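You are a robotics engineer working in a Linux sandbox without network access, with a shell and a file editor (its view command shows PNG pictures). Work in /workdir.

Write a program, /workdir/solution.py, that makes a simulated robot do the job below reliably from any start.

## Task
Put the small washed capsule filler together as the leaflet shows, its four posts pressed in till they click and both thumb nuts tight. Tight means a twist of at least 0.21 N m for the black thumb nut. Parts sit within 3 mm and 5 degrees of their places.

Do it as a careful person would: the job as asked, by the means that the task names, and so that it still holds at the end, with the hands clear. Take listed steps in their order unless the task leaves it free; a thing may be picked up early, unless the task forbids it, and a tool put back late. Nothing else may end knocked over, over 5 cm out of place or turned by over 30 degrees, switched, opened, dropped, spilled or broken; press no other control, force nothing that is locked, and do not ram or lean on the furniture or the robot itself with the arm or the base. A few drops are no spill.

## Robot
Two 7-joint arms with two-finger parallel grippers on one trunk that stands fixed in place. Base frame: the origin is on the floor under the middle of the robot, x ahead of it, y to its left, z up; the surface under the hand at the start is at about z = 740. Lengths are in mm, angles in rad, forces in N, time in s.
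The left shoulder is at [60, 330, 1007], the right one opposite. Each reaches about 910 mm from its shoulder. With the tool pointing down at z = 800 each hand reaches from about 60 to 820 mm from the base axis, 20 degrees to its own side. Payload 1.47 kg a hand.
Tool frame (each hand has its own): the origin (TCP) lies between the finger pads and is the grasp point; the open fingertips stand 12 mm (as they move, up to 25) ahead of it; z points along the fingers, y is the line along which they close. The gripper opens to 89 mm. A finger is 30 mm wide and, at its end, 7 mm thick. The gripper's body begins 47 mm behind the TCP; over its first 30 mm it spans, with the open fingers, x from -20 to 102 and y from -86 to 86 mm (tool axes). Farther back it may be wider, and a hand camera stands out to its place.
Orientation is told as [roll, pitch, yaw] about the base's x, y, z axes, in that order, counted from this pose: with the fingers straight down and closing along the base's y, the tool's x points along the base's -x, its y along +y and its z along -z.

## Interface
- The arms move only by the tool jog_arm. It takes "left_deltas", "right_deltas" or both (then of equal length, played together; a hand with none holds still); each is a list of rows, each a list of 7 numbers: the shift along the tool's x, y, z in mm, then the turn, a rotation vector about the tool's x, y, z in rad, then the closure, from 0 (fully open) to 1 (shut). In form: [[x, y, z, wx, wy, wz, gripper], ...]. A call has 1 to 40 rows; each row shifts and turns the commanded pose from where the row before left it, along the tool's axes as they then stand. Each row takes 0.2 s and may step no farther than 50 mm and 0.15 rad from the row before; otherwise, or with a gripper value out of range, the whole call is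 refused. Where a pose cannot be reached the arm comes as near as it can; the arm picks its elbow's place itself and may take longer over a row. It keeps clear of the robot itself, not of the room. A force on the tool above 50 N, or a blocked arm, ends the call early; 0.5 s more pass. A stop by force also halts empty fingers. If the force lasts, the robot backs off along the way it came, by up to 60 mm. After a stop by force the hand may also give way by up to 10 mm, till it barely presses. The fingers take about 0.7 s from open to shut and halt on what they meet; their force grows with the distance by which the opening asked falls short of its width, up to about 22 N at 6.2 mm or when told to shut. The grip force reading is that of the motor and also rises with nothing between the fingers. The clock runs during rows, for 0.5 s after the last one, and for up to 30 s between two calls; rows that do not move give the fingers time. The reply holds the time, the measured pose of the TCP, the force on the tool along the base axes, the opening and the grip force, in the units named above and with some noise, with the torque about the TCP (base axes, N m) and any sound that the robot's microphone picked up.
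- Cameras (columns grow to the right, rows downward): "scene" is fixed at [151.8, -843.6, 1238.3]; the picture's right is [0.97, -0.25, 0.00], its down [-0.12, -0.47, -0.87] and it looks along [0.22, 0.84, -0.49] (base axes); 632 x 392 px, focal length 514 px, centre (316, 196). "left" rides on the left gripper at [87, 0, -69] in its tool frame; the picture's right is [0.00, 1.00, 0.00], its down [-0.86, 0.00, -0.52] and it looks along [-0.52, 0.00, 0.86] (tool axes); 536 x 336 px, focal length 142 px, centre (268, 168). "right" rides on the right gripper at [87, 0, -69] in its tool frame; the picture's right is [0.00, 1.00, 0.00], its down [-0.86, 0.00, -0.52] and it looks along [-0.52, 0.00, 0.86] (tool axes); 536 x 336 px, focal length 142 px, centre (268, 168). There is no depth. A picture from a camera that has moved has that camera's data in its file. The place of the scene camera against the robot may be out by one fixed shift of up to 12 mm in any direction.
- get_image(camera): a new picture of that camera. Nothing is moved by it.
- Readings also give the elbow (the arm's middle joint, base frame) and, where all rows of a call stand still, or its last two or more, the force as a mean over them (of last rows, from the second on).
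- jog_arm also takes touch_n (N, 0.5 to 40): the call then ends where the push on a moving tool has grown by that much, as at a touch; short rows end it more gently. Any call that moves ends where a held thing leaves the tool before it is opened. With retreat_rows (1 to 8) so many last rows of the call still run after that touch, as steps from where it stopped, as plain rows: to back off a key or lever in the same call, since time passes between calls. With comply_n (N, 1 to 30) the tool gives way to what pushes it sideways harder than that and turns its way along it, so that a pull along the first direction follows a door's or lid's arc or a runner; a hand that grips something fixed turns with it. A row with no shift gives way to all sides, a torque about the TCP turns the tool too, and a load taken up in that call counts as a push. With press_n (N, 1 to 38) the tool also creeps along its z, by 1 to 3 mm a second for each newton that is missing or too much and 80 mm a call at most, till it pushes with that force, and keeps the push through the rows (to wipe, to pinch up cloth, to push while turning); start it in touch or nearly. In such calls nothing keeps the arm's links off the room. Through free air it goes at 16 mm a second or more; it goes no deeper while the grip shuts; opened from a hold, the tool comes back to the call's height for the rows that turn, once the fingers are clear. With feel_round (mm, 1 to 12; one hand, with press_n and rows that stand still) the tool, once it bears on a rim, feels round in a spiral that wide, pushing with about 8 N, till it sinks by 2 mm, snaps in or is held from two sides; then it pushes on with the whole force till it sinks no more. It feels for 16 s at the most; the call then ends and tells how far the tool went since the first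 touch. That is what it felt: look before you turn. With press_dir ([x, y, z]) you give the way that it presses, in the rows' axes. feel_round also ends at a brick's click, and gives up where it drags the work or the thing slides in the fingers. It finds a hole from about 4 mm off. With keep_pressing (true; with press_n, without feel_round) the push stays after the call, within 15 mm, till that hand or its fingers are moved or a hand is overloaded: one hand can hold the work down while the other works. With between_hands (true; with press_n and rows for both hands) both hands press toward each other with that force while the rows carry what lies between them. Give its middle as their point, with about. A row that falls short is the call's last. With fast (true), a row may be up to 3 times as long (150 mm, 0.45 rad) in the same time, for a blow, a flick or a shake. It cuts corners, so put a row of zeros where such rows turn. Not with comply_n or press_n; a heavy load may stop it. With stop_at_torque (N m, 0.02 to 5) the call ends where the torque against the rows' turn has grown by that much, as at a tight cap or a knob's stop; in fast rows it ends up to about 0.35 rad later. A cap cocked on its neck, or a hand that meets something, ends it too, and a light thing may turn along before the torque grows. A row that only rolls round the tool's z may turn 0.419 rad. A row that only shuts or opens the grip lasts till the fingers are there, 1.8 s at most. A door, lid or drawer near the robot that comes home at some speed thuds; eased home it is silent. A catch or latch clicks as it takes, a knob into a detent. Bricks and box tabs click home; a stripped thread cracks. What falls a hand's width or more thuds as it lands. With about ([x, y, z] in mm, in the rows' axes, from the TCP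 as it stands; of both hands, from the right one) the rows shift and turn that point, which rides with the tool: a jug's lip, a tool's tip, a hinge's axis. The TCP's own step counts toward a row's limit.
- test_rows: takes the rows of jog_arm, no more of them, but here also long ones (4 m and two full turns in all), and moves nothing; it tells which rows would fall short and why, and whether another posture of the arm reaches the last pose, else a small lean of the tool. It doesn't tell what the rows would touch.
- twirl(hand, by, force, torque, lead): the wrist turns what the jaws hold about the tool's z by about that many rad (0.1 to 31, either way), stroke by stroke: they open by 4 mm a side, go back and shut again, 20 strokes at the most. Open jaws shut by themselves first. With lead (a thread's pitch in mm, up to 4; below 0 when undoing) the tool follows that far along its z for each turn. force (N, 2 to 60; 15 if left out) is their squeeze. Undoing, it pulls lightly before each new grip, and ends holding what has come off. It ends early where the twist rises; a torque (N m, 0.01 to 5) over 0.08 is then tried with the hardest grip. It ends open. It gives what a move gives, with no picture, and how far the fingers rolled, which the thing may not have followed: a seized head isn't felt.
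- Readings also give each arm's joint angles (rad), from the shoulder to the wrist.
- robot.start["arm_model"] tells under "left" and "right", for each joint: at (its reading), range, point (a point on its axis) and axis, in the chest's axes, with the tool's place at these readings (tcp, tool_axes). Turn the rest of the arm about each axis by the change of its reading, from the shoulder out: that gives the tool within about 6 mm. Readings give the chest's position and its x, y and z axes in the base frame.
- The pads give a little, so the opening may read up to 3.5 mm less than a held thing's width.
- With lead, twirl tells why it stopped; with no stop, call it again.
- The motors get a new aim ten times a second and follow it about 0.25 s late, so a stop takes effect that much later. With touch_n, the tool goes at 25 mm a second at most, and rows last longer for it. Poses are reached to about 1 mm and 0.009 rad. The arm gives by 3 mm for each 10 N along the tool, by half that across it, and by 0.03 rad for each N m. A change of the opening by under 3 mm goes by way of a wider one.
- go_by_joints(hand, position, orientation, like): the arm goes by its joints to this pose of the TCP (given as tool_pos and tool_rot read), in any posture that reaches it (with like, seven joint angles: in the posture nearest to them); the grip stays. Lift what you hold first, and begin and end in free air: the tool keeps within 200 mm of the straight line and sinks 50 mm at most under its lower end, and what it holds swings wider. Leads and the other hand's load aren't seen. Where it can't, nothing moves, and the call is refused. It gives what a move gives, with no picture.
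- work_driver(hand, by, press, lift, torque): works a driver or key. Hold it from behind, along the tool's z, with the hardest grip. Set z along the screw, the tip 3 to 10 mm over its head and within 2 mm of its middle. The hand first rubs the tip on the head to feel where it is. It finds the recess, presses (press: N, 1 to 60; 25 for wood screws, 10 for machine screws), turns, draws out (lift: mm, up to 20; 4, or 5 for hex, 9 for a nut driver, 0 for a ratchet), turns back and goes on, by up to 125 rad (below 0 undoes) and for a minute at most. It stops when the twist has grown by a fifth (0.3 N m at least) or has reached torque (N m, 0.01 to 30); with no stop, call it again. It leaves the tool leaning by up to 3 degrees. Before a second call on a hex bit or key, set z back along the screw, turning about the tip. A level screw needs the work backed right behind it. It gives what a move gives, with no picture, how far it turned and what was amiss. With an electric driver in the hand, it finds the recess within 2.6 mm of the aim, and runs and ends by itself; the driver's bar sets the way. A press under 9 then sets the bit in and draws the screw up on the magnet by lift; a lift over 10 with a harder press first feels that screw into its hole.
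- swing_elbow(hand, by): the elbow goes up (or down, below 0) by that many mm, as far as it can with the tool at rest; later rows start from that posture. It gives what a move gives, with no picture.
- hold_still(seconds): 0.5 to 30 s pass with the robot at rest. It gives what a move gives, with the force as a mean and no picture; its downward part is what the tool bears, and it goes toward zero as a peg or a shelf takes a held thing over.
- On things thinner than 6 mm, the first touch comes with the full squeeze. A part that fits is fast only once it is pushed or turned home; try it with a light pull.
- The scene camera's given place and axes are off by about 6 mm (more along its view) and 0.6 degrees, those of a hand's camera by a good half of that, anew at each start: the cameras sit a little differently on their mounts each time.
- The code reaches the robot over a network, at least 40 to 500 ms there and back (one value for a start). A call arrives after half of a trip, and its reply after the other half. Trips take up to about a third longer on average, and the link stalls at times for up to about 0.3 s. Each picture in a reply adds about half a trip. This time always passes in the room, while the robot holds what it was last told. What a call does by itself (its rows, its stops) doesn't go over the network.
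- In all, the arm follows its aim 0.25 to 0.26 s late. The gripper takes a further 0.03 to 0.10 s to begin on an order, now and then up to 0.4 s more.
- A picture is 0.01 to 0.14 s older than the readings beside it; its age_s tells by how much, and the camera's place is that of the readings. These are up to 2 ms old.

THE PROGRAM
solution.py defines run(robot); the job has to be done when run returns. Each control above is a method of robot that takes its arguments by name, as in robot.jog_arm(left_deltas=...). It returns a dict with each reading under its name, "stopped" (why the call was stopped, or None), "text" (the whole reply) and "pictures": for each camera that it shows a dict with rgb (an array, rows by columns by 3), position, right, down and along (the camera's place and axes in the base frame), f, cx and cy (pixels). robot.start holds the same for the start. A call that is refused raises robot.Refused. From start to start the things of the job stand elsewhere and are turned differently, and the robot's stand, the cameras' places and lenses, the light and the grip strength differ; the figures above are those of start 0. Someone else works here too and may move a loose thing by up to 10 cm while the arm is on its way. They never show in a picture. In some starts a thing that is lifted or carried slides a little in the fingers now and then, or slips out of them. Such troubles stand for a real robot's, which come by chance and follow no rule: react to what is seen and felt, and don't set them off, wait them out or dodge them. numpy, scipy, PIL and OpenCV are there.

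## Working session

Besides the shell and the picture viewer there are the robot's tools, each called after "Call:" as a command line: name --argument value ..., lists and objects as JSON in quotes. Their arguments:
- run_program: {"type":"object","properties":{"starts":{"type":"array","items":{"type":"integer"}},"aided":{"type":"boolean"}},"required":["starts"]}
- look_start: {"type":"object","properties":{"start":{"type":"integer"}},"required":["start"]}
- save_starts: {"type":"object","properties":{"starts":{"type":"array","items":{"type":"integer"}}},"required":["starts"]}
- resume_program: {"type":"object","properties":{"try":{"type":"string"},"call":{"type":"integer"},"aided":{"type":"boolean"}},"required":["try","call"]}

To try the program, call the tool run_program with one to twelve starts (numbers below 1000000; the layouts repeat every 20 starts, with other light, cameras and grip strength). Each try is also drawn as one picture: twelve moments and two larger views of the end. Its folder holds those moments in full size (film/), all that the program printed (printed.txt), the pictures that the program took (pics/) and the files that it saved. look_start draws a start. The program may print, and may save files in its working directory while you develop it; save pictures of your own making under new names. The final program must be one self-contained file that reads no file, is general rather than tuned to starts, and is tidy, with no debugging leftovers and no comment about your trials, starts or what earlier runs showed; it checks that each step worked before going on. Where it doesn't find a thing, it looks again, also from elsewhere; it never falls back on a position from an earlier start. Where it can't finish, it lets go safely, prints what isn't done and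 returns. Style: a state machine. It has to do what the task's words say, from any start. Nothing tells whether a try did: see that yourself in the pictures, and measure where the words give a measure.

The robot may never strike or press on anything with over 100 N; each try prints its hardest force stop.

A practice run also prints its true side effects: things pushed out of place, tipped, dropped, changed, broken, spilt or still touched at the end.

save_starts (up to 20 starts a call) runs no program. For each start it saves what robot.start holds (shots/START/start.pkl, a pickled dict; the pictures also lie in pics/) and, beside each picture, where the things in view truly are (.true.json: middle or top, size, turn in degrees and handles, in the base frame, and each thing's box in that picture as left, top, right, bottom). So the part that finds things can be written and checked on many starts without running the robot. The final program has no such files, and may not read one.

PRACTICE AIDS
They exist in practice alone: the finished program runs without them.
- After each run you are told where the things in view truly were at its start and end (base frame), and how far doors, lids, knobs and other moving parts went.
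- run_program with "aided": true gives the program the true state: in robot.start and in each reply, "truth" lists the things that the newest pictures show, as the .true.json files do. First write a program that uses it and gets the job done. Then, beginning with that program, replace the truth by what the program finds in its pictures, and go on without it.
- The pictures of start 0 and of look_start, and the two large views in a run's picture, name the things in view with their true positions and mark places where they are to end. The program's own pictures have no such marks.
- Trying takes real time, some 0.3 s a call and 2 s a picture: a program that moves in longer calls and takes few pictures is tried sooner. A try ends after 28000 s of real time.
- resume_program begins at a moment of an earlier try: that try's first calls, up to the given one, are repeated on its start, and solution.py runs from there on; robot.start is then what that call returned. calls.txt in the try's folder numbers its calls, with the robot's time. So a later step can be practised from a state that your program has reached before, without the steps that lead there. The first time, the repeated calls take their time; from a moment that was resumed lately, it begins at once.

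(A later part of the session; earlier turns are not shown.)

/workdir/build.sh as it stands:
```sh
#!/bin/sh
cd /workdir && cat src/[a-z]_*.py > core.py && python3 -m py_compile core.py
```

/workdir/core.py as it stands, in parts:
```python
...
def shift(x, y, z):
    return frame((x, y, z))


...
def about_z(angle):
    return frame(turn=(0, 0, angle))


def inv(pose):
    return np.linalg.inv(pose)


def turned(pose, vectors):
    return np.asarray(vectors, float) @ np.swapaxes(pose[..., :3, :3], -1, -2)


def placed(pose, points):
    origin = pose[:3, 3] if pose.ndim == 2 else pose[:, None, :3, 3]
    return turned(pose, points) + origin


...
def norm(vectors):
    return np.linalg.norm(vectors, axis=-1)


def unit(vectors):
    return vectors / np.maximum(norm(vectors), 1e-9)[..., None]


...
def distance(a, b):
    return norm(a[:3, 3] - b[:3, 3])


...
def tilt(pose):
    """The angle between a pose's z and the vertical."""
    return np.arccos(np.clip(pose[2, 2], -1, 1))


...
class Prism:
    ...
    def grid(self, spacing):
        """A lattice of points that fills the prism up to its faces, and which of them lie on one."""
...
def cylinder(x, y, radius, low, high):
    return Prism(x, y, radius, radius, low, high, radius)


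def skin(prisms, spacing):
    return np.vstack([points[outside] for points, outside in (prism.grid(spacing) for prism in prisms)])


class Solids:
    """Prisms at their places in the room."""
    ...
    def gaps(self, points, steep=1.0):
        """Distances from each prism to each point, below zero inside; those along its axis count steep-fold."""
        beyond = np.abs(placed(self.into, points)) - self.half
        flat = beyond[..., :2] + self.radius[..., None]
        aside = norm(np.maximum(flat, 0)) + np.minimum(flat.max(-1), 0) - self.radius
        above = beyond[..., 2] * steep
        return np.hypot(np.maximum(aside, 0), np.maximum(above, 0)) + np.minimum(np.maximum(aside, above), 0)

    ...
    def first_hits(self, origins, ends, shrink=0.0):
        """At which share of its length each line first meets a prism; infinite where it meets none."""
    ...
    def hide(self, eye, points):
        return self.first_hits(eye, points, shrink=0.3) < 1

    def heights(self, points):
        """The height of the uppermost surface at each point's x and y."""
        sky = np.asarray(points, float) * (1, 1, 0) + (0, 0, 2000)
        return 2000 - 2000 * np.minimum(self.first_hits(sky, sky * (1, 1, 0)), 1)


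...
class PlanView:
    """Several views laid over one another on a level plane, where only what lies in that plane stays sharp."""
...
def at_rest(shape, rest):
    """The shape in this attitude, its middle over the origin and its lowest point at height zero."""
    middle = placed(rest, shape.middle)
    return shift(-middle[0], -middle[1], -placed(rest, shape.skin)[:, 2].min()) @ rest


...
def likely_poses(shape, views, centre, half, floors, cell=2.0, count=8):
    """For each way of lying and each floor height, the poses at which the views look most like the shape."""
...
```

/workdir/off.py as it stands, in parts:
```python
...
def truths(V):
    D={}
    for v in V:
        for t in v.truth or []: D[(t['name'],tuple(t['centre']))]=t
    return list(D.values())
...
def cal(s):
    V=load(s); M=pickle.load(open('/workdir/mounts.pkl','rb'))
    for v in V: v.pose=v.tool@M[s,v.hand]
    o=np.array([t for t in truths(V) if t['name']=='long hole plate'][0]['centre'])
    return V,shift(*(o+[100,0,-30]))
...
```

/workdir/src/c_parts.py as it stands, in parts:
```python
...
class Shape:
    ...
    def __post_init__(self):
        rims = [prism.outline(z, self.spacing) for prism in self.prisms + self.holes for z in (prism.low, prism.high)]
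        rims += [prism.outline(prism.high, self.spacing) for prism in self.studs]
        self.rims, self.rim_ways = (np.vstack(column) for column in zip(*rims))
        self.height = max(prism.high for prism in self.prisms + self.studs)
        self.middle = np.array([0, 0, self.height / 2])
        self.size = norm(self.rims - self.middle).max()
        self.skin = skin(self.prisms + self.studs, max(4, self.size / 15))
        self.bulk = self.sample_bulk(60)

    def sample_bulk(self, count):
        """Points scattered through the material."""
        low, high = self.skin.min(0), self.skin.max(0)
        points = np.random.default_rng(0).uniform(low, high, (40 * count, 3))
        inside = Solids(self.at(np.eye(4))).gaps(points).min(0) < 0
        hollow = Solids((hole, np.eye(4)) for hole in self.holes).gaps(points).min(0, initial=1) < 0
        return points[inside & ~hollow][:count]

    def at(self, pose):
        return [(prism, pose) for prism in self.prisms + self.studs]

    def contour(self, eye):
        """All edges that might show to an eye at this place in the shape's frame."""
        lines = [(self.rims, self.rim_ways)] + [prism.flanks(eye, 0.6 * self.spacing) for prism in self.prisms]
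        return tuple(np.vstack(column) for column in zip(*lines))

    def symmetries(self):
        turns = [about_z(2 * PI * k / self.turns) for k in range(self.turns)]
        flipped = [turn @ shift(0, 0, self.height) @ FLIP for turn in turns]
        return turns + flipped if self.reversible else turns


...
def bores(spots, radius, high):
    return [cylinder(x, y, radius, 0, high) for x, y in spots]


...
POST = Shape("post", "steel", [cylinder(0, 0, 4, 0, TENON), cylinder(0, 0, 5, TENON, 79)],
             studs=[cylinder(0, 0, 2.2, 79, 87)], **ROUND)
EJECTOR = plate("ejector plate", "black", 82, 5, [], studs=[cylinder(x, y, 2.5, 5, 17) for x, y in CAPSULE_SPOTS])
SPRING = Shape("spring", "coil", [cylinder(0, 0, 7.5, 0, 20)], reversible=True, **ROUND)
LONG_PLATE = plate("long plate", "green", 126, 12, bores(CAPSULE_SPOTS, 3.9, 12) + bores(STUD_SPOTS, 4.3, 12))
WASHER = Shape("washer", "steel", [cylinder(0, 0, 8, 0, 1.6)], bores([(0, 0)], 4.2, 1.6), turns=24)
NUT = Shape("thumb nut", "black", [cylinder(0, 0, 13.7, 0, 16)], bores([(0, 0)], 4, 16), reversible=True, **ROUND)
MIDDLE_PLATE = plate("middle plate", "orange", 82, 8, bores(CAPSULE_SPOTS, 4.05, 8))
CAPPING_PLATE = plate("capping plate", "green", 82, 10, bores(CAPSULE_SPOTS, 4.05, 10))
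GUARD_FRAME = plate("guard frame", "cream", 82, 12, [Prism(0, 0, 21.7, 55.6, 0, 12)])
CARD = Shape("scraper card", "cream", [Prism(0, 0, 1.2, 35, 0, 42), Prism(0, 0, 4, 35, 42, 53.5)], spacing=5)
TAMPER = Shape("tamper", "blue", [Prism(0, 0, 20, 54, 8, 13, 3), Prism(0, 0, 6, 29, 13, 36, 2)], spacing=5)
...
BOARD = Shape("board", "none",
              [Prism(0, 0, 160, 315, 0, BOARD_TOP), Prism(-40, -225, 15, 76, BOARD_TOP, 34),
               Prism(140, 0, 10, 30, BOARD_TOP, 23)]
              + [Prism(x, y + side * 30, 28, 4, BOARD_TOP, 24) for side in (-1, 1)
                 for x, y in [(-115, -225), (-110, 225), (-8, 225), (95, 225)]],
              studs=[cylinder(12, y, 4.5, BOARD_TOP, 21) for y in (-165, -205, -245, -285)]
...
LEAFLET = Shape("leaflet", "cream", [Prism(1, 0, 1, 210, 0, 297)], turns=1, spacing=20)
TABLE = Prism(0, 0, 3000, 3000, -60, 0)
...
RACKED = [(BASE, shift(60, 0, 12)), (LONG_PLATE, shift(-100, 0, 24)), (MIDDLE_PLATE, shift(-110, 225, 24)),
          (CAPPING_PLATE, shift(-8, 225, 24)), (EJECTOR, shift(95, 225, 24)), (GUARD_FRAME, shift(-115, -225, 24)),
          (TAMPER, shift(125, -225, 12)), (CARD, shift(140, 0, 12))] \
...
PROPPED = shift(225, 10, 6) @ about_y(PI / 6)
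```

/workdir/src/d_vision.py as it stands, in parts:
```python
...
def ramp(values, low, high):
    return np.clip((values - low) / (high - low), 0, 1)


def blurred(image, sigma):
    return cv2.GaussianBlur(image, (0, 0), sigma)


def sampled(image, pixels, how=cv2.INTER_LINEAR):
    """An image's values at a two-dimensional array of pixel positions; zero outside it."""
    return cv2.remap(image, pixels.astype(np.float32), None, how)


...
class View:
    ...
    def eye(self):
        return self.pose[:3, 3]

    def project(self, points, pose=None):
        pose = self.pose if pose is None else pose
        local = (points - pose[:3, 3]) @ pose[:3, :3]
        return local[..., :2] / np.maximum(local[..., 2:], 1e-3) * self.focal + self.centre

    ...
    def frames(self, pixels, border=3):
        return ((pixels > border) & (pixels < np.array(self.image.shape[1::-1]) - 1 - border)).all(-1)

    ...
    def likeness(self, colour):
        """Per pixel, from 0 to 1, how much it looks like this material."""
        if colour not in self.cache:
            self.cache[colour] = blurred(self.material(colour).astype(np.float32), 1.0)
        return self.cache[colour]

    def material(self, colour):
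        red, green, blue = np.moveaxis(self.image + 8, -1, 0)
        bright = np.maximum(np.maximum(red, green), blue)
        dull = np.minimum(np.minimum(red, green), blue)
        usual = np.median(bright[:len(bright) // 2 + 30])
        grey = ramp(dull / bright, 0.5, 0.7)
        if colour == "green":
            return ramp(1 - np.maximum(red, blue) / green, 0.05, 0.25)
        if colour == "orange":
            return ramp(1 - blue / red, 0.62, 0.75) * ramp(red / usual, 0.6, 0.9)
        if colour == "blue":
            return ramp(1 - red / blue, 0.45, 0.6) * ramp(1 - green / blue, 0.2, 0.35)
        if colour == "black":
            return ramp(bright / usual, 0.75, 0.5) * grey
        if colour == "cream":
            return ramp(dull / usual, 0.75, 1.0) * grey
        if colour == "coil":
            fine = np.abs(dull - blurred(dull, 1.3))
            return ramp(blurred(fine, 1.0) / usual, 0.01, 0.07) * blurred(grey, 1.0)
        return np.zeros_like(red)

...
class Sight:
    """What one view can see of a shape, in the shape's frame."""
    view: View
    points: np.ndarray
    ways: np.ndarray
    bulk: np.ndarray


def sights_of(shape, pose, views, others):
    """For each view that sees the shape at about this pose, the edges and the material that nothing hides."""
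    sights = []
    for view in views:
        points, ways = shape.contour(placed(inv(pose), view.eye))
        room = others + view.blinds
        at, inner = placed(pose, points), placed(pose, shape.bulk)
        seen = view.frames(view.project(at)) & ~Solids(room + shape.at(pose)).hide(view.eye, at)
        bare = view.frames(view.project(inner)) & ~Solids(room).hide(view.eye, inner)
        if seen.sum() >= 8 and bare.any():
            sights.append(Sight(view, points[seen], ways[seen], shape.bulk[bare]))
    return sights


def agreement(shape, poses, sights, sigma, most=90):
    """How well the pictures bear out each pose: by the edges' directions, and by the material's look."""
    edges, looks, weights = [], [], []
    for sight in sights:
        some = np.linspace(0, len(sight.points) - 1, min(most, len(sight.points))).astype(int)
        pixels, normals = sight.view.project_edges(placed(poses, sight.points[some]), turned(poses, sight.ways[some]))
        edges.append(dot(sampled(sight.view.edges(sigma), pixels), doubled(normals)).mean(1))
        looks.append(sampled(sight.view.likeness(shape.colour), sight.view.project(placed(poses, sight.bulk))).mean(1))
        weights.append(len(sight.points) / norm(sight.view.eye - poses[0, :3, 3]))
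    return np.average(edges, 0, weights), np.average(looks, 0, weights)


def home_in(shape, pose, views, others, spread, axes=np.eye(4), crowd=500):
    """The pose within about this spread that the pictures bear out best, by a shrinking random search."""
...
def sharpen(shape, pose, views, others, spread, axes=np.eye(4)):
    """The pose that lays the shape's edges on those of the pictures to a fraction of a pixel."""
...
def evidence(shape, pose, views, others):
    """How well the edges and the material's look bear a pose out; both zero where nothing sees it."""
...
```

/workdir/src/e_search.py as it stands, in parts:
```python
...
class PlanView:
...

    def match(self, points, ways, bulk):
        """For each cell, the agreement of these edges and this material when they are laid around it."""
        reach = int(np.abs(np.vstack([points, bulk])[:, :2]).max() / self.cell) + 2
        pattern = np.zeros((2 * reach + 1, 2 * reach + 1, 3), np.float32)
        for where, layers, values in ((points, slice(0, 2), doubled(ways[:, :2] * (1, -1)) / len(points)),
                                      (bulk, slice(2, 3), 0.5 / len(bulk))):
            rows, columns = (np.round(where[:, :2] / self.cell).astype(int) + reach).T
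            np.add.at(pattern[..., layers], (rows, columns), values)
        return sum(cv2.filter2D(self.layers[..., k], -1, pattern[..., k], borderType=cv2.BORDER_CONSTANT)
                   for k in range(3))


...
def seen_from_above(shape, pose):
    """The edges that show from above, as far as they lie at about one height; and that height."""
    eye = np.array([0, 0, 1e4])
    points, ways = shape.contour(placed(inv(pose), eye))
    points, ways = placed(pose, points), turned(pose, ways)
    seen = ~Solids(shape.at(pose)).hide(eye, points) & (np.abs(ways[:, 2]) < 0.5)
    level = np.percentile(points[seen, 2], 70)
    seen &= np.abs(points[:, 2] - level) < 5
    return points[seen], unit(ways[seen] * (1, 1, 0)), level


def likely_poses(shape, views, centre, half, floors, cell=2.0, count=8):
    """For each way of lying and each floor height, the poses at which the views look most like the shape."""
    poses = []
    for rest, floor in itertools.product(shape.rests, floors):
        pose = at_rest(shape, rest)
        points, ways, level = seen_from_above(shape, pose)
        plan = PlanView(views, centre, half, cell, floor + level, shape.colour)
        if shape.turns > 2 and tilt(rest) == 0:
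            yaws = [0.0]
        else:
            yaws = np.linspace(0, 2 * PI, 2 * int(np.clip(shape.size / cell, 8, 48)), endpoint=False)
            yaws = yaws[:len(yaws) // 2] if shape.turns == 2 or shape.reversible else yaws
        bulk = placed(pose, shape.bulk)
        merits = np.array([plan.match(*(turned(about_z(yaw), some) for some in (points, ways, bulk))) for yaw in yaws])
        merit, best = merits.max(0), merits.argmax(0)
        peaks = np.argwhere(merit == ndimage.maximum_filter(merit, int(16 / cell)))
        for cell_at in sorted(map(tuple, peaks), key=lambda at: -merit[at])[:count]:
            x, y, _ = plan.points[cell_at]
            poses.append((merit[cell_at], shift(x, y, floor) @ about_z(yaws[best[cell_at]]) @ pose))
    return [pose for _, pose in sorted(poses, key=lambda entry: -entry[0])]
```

View /workdir/v/a.png

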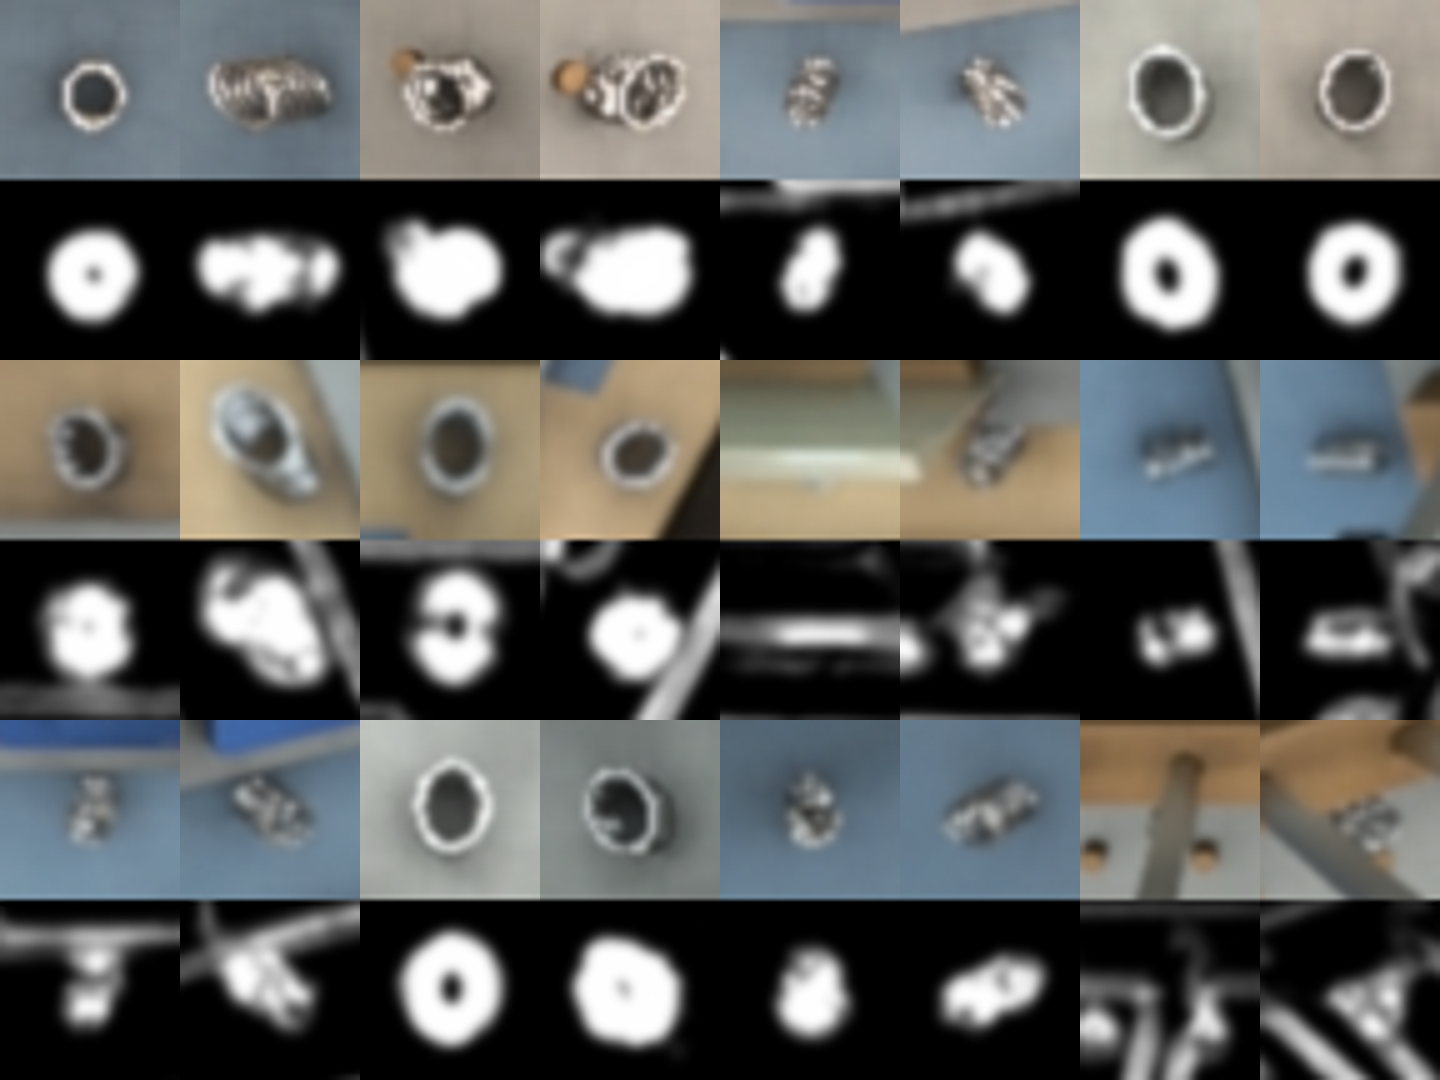

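```bash
cd /workdir && python3 - <<'EOF'
p='/workdir/src/c_parts.py'; s=open(p).read()
s=s.replace('''[cylinder(0, 0, 7.5, 0, 20)], reversible''','''[cylinder(0, 0, 7.5, 0, 20)], bores([(0, 0)], 5.7, 20), reversible''')
s=s.replace('''        self.bulk = self.sample_bulk(60)

    def sample_bulk(self, count):
        """Points scattered through the material."""
        low, high = self.skin.min(0), self.skin.max(0)
        points = np.random.default_rng(0).uniform(low, high, (40 * count, 3))
        inside = Solids(self.at(np.eye(4))).gaps(points).min(0) < 0
        hollow = Solids((hole, np.eye(4)) for hole in self.holes).gaps(points).min(0, initial=1) < 0
        return points[inside & ~hollow][:count]
''','''        self.skin = self.material_among(self.skin)
        cloud = np.random.default_rng(0).uniform(self.skin.min(0), self.skin.max(0), (2000, 3))
        self.bulk = self.material_among(cloud)[:60]

    def material_among(self, points):
        inside = Solids(self.at(np.eye(4))).gaps(points).min(0) < 0.01
        hollow = Solids((hole, np.eye(4)) for hole in self.holes).gaps(points).min(0, initial=1) < 0.01
        return points[inside & ~hollow]
''')
open(p,'w').write(s)
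p='/workdir/src/d_vision.py'; s=open(p).read()
s=s.replace('''            fine = np.abs(dull - blurred(dull, 1.3))
            return ramp(blurred(fine, 1.0) / usual, 0.01, 0.07) * blurred(grey, 1.0)
''','''            glitter = np.sqrt(np.maximum(cv2.cornerMinEigenVal(dull / usual, 5), 0))
            return ramp(glitter, 0.01, 0.06) * blurred(grey, 1.0)
''')
open(p,'w').write(s)
EOF
cat > src/f_bench.py <<'EOF'
# ---------------------------------------------------------------- what is known of the bench

@dataclass(eq=False)
class Thing:
    shape: Shape
    pose: np.ndarray
    merit: float = 0.0

    @property
    def middle(self):
        return placed(self.pose, self.shape.middle)

    @property
    def prisms(self):
        return self.shape.at(self.pose)


LEVEL = np.array([4, 4, 0.7, 0.004, 0.004, 0.08])
LEANING = np.array([4, 4, 4, 0.2, 0.2, 0.08])
TOPPLED = np.array([5, 5, 4, 0.5, 0.5, 0.3])


def examine(shape, pose, views, others, spread, axes=np.eye(4)):
    """The thing as the views show it, near this pose."""
    pose = home_in(shape, pose, views, others, spread, axes)
    if shape is not SPRING or tilt(pose) < 0.3:
        pose = sharpen(shape, pose, views, others, np.minimum(spread, (2, 2, 2, 0.1, 0.1, 0.1)), axes)
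    edges, looks = evidence(shape, pose, views, others)
    return Thing(shape, pose, edges + 0.5 * looks)


EOF
./build.sh; cat > t4.py <<'EOF'
from off import *
import sys
NAME={SPRING:'coil spring',NUT:'black thumb nut',TAMPER:'small blue tamper',GUARD_FRAME:'small guard frame',EJECTOR:'ejector plate',POST:'guide post',WASHER:'steel washer',CARD:'white scraper card',MIDDLE_PLATE:'small middle plate',CAPPING_PLATE:'small capping plate',LONG_PLATE:'long hole plate'}
for s in (0,4,9,12,15,19):
    V,B=cal(s); TT=truths(V); t0=time.time(); V=[v for v in V if v.tag=='survey']
    things=[Thing(BOARD,B)]; L=home_in(LEAFLET,B@PROPPED,V,BOARD.at(B),(30,40,1,.003,.005,.15),crowd=1500); things.append(Thing(LEAFLET,L))
    R=[Thing(sh,B@p) for sh,p in RACKED]; out=[]
    for r in R:
        oth=[q for t in things+R if t is not r for q in t.prisms]
        near=sorted(V,key=lambda v:norm(v.eye-r.middle))[:4]
        e=examine(r.shape,r.pose,near,oth,LEVEL*[.4,.4,1,1,1,.3]); out.append(f"{r.shape.name[:3]} {e.merit:.2f}/{distance(e.pose,r.pose):.1f}"); r.merit=e.merit
    print(s,' '.join(out),round(time.time()-t0))
    things+=[r for r in R if r.merit>.55 or r.shape in(POST,WASHER)]
    oth=[q for t in things for q in t.prisms]; S=Solids(oth+[(TABLE,B)])
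    for sh in (TAMPER,GUARD_FRAME,EJECTOR,NUT,SPRING):
        if any(t.shape is sh for t in things): continue
        t0=time.time(); C=likely_poses(sh,V,B[:2,3]+[20,-30],(260,470),[740,752],count=25); t1=time.time(); res=[]
        for c in C:
            g=S.gaps(placed(c,sh.skin)).min()
            if g<-4.5 or g>4: continue
            if any(norm(placed(c,sh.middle)-r.middle)<3 and abs(tilt(c)-tilt(r.pose))<.5 for r in res): continue
            near=sorted(V,key=lambda v:norm(v.eye-c[:3,3]))[:5]
            res.append(examine(sh,c,near,oth,LEANING if sh.size>30 else LEVEL*[.6,.6,1,1,1,4]))
            if len(res)>=(3 if sh.size>30 else 14): break
        res.sort(key=lambda r:-r.merit); o=[]; keep=[]
        for r in res:
            if any(norm(r.middle-k.middle)<10 for k in keep): continue
            keep.append(r); d=min([norm(r.middle-t['centre']) for t in TT if t['name']==NAME[sh]]+[99])
            o.append(f"{r.merit:.2f}/{np.degrees(tilt(r.pose)):.0f}/"+(f"e{d:.1f}" if d<12 else str((r.middle-B[:3,3]+[385,10,740]).astype(int))))
        print('   ',sh.name[:6],' '.join(o[:6 if sh is SPRING else 4]),f't{t1-t0:.0f}+{time.time()-t1:.0f}')
        things+=keep[:{SPRING:4,NUT:2}.get(sh,1)]; oth=[q for t in things for q in t.prisms]; S=Solids(oth+[(TABLE,B)])
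EOF
python3 t4.py
```

```text
0 bas 1.17/0.5 lon 1.15/0.4 mid 1.12/0.5 cap 1.15/0.5 eje 0.12/4.9 gua 0.41/1.4 tam 1.09/0.4 scr 0.70/6.1 pos 0.59/0.8 pos 0.63/0.8 pos 0.58/0.4 pos 0.61/0.4 was 0.68/0.4 was 0.64/0.6 7
    guard  1.27/4/e1.1 0.69/8/[356  64 747] t2+1
    ejecto 0.85/0/e0.9 t2+2
    thumb  0.74/90/[173 369 754] 0.69/90/[174 303 753] 0.64/91/[175  14 753] 0.64/90/[174 336 753] t1+4
    spring 1.01/0/e0.5 0.97/0/[ 447 -154  750] 0.81/90/[ 306 -430  758] 0.64/0/[342 -34 762] 0.61/90/[332 -34 760] 0.00/0/[ 447 -194  749] t1+2
4 bas 1.13/0.5 lon 1.14/0.4 mid 1.09/0.6 cap 1.17/0.9 eje 0.84/1.1 gua 1.33/0.5 tam 1.13/0.3 scr 0.75/0.5 pos 0.48/0.5 pos 0.54/0.6 pos 0.46/0.5 pos 0.63/0.5 was 0.69/0.4 was 0.75/0.4 7
    thumb  0.80/90/[496 235 764] 0.76/90/[495 277 765] 0.75/90/[496 197 764] 0.74/90/[497 223 764] t1+5
    spring 1.13/0/[ 446 -195  751] 0.82/90/e2.4 0.73/0/[ 446 -155  751] 0.61/0/[ 357 -344  750] 0.00/90/[277  42 759] 0.00/90/[281  38 747] t1+2
9 bas 1.09/0.5 lon 1.13/0.3 mid 1.13/0.2 cap 1.12/0.3 eje 0.84/0.4 gua 1.36/0.8 tam 0.18/6.7 scr 0.76/0.7 pos 0.54/0.5 pos 0.64/1.0 pos 0.54/0.4 pos 0.57/0.5 was 0.72/0.2 was 0.65/0.2 8
    tamper 1.05/1/e0.5 0.63/0/[ 230 -248  753] 0.58/3/[ 204 -186  768] t1+1
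    thumb  0.70/90/[173  83 754] 0.70/90/[173  21 753] 0.68/90/[173 -92 753] 0.68/90/[173 107 754] t1+5
    spring 0.89/0/e0.8 0.86/0/e1.5 0.70/0/[ 447 -194  749] 0.61/0/[ 446 -155  750] 0.00/0/[ 251 -144  762] 0.00/90/[277  42 759] t1+2
12 bas 1.14/0.3 lon 1.17/0.0 mid 1.13/0.3 cap 1.16/0.4 eje 0.94/0.5 gua 1.32/0.9 tam 0.17/7.2 scr 0.73/0.2 pos 0.55/0.8 pos 0.58/0.5 pos 0.55/0.5 pos 0.58/0.9 was 0.66/0.4 was 0.63/0.4 9
    tamper 0.90/0/e0.9 0.64/1/[ 230 -250  756] t1+2
    thumb  0.77/90/[458 252 766] 0.74/90/[497 223 764] 0.64/90/[648  62 766] 0.57/90/[268 144 764] t1+4
    spring 1.11/0/[ 446 -156  751] 0.61/90/e4.0 0.00/0/[ 446 -195  750] 0.00/90/[277  28 759] 0.00/0/[ 289 -286  762] 0.00/0/[ 289 -144  762] t1+2
15 bas 1.17/0.5 lon 1.18/0.5 mid 1.11/0.5 cap 1.14/0.8 eje 0.87/1.0 gua 1.33/0.5 tam 0.21/6.0 scr 0.77/0.3 pos 0.56/0.8 pos 0.58/2.7 pos 0.57/0.8 pos 0.58/0.6 was 0.67/0.5 was 0.66/0.3 9
    tamper 0.94/25/e0.6 0.56/4/[205 -83 765] 0.55/4/[ 205 -249  764] t1+2
    thumb  0.65/90/[172  98 753] 0.64/90/[172 296 753] 0.64/90/[172 154 754] 0.64/90/[172 199 753] t1+4
    spring 0.97/0/e0.6 0.71/0/[ 446 -154  749] 0.00/0/[ 447 -194  750] 0.00/90/[277  42 759] 0.00/90/[ 625 -122  759] 0.00/90/[267 246 747] t1+1
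19 bas 1.12/0.3 lon 1.15/0.2 mid 1.12/0.4 cap 1.12/0.5 eje 0.80/0.7 gua 1.33/0.4 tam 1.19/0.9 scr 0.78/0.6 pos 0.49/0.9 pos 0.56/0.7 pos 0.47/0.9 pos 0.51/1.0 was 0.68/0.7 was 0.66/0.7 8
    thumb  0.76/89/[ 232 -244  765] 0.72/90/[496 261 764] 0.71/90/[270 145 764] 0.71/90/[496 249 764] t1+3
    spring 0.98/0/[ 446 -154  750] 0.41/90/[ 636 -148  759] 0.00/0/[ 447 -194  749] 0.00/0/[ 289 -286  762] 0.00/0/[ 289 -144  762] 0.00/90/[267 238 747] t1+1
```

```bash
cd /workdir && python3 - <<'EOF'
p='/workdir/src/c_parts.py'; s=open(p).read()
s=s.replace('''        self.bulk = self.material_among(cloud)[:60]
''','''        self.bulk = self.material_among(cloud)[:60]
        cloud = np.random.default_rng(0).uniform(self.skin.min(0) - 7, self.skin.max(0) + 7, (2000, 3))
        away = Solids(self.at(np.eye(4))).gaps(cloud).min(0)
        self.halo = cloud[(away > 3.5) & (away < 7)][:150]
''')
s=s.replace('''    def symmetries(self):''','''    def surround(self, eye):
        """Points that such an eye sees just beside the shape."""
        grown = Solids(self.at(np.eye(4))).first_hits(eye, self.halo, shrink=-2.5)
        return self.halo[np.isinf(grown)]

    def symmetries(self):''')
open(p,'w').write(s)
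p='/workdir/src/d_vision.py'; s=open(p).read()
s=s.replace('''    bulk: np.ndarray

''','''    bulk: np.ndarray
    halo: np.ndarray

''')
s=s.replace('''        points, ways = shape.contour(placed(inv(pose), view.eye))
        room = others + view.blinds
        at, inner = placed(pose, points), placed(pose, shape.bulk)
        seen = view.frames(view.project(at)) & ~Solids(room + shape.at(pose)).hide(view.eye, at)
        bare = view.frames(view.project(inner)) & ~Solids(room).hide(view.eye, inner)
        if seen.sum() >= 8 and bare.any():
            sights.append(Sight(view, points[seen], ways[seen], shape.bulk[bare]))
''','''        eye = placed(inv(pose), view.eye)
        points, ways = shape.contour(eye)
        room = others + view.blinds
        at, inner = placed(pose, points), placed(pose, shape.bulk)
        seen = view.frames(view.project(at)) & ~Solids(room + shape.at(pose)).hide(view.eye, at)
        bare = view.frames(view.project(inner)) & ~Solids(room).hide(view.eye, inner)
        if seen.sum() >= 8 and bare.any():
            sights.append(Sight(view, points[seen], ways[seen], shape.bulk[bare], shape.surround(eye)))
''')
s=s.replace('''        looks.append(sampled(sight.view.likeness(shape.colour), sight.view.project(placed(poses, sight.bulk))).mean(1))
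''','''        inside, beside = (sampled(sight.view.likeness(shape.colour), sight.view.project(placed(poses, cloud))).mean(1)
                          for cloud in (sight.bulk, sight.halo))
        looks.append(inside - beside)
''')
open(p,'w').write(s)
p='/workdir/src/e_search.py'; s=open(p).read()
s=s.replace('''    def match(self, points, ways, bulk):
        """For each cell, the agreement of these edges and this material when they are laid around it."""
        reach = int(np.abs(np.vstack([points, bulk])[:, :2]).max() / self.cell) + 2''','''    def match(self, points, ways, bulk, halo):
        """For each cell, the agreement of these edges, this material and its surround when laid around it."""
        reach = int(np.abs(np.vstack([points, bulk, halo])[:, :2]).max() / self.cell) + 2''')
s=s.replace('''                                      (bulk, slice(2, 3), 0.5 / len(bulk))):''','''                                      (bulk, slice(2, 3), 0.5 / len(bulk)), (halo, slice(2, 3), -0.5 / len(halo))):''')
s=s.replace('''    """The edges that show from above, as far as they lie at about one height; and that height."""
    eye = np.array([0, 0, 1e4])
    points, ways = shape.contour(placed(inv(pose), eye))
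''','''    """The height of most edges that show from above; and those edges, the material and its surround."""
    eye = np.array([0, 0, 1e4])
    points, ways = shape.contour(placed(inv(pose), eye))
    halo = placed(pose, shape.surround(placed(inv(pose), eye)))
''')
s=s.replace('''    return points[seen], unit(ways[seen] * (1, 1, 0)), level''','''    return level, (points[seen], unit(ways[seen] * (1, 1, 0)), placed(pose, shape.bulk), halo)''')
s=s.replace('''        points, ways, level = seen_from_above(shape, pose)''','''        level, pattern = seen_from_above(shape, pose)''')
s=s.replace('''        bulk = placed(pose, shape.bulk)
        merits = np.array([plan.match(*(turned(about_z(yaw), some) for some in (points, ways, bulk))) for yaw in yaws])''','''        merits = np.array([plan.match(*(turned(about_z(yaw), some) for some in pattern)) for yaw in yaws])''')
open(p,'w').write(s)
p='/workdir/t4.py'; s=open(p).read()
s=s.replace("count=25","count=120")
s=s.replace('''            g=S.gaps(placed(c,sh.skin)).min()
            if g<-4.5 or g>4: continue
''','''            N=S.near(placed(c,sh.middle),sh.size+5); g=N.gaps(placed(c,sh.skin)).min(initial=9)
            if g<-(4.5 if sh.size>30 else 3) or g>4: continue
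            if N.heights([placed(c,sh.middle)])[0]>placed(c,sh.skin)[:,2].max(): continue
            if Solids(sh.at(c)).gaps(np.vstack([placed(t.pose,t.shape.bulk) for t in things[2:]])).min()<-1: continue
''')
s=s.replace("    print(s,' '.join(out),round(time.time()-t0))","    print(s,' '.join(out)) if s in (0,9) else print(s)")
open(p,'w').write(s)
EOF
./build.sh; python3 t4.py
```

```text
0 bas 1.17/0.5 lon 1.15/0.4 mid 1.12/0.5 cap 1.13/0.4 eje -0.03/2.4 gua 0.08/6.0 tam 1.09/0.4 scr 0.45/6.0 pos 0.59/0.8 pos 0.63/0.8 pos 0.58/0.4 pos 0.61/0.4 was 0.68/0.4 was 0.64/0.6
    guard  1.12/4/e1.1 0.67/4/[356  62 749] t3+2
    ejecto 0.83/0/e0.9 t3+3
    thumb  0.64/90/[233 213 765] 0.62/90/[278 144 765] 0.60/91/[173 269 753] 0.60/90/[173 369 754] t1+7
    spring 0.89/0/e0.5 0.43/90/[350 163 759] 0.38/90/[331 -35 760] 0.36/90/[233 189 759] 0.32/90/[233 247 759] 0.29/90/[232 270 759] t1+5
4
    thumb  0.66/90/[270 144 764] 0.63/89/[ 232 -170  765] 0.62/90/[ 275 -124  763] 0.61/89/[ 232 -266  764] t1+6
    spring 0.74/90/e2.1 0.54/0/[500 162 759] 0.50/90/[349 163 759] 0.37/90/[174 262 748] 0.37/0/[ 356 -339  750] 0.35/90/[159 172 747] t1+4
9 bas 1.09/0.6 lon 1.13/0.4 mid 1.13/0.2 cap 1.10/0.3 eje 0.75/0.4 gua 1.25/0.8 tam 0.18/6.7 scr 0.51/7.7 pos 0.54/0.5 pos 0.64/1.0 pos 0.54/0.4 pos 0.57/0.5 was 0.72/0.2 was 0.65/0.2
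    tamper 1.05/1/e0.6 0.63/0/[ 230 -248  753] 0.58/3/[ 204 -186  768] t2+3
    thumb  0.65/90/[ 232 -238  764] 0.58/90/[269 144 764] 0.52/90/[ 273 -122  766] 0.45/90/[ 172 -193  754] t2+5
    spring 0.87/0/e0.8 0.79/0/e0.6 0.60/0/[501 160 760] 0.27/90/[233 241 759] 0.26/90/[233 225 759] 0.26/90/[ 315 -236  759] t1+4
12
    tamper 0.90/0/e0.9 0.64/1/[ 230 -250  756] t1+2
    thumb  1.15/0/[ 526 -233  760] 0.56/90/[ 274 -124  764] 0.52/90/[268 144 764] 0.45/90/[ 173 -133  753] t1+5
    spring 0.61/0/[461 165 759] 0.55/0/[500 161 760] 0.29/90/[ 315 -251  759] 0.26/90/[232 263 759] 0.26/90/[233 232 759] 0.26/90/[233 178 759] t1+4
15
    tamper 0.94/25/e0.6 0.56/4/[205 -83 765] 0.55/4/[ 205 -249  764] t2+2
    thumb  0.68/90/[269 144 763] 0.67/90/[ 233 -258  765] 0.60/90/[ 278 -124  764] 0.50/90/[ 172 -271  753] t1+6
    spring 0.93/0/e0.3 0.65/90/e0.5 0.29/90/[ 315 -231  759] 0.29/90/[ 315 -254  759] 0.27/90/[ 315 -265  759] 0.27/90/[ 315 -218  759] t1+5
19
    thumb  0.69/89/[ 232 -243  765] 0.69/89/[ 232 -259  765] 0.66/90/[270 145 764] 0.66/89/[ 232 -219  765] t1+6
    spring 0.47/0/[163 341 749] 0.41/90/[ 173 -303  747] 0.40/90/[217 -39 747] 0.30/90/[ 174 -286  747] 0.27/90/[232 219 759] 0.26/90/[ 314 -239  759] t1+6
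```

```bash
cd /workdir && cat > t5.py <<'EOF'
from off import *
V,B=cal(0); V=[v for v in V if v.tag=='survey']; ims=[]
for sh,fl,spots in ((NUT,752,[(346.2,-38.1)]),(NUT,740,[(496.6,-364.6)]),(SPRING,752,[(344,12),(452,-269)]),(SPRING,740,[(447,-358),(574,-269)])):
    pose=at_rest(sh,np.eye(4)); level,pat=seen_from_above(sh,pose); pl=PlanView(V,B[:2,3]+[20,-130],(260,330),2.,fl+level,sh.colour); m=pl.match(*pat)
    for x,y in spots:
        i=np.unravel_index(np.argmin(norm(pl.points[...,:2]-(x,y))),m.shape); w=m[i[0]-2:i[0]+3,i[1]-2:i[1]+3]
        near=sorted(V,key=lambda v:norm(v.eye-[x,y,fl]))[:5]
        print(sh.name,level,[len(p) for p in pat],w.max().round(2),(m>w.max()).sum(),np.array(evidence(sh,shift(x,y,fl),near,[])))
    ims.append(np.dstack([np.clip(m,0,1)*255,norm(pl.layers[...,:2])*200,pl.layers[...,2]*255]))
grid(ims,cols=2,scale=2.2)
EOF
python3 t5.py
```

```text
thumb nut 16.0 [29, 29, 60, 99] 0.73 0 [0.68 0.43]
thumb nut 16.0 [29, 29, 60, 99] 0.92 0 [0.7  0.82]
spring 20.0 [19, 19, 60, 118] 0.37 215 [0.27 0.69]
spring 20.0 [19, 19, 60, 118] 0.57 30 [0.39 0.68]
spring 20.0 [19, 19, 60, 118] 0.8 11 [0.53 0.7 ]
spring 20.0 [19, 19, 60, 118] 0.33 319 [0.21 0.59]
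```

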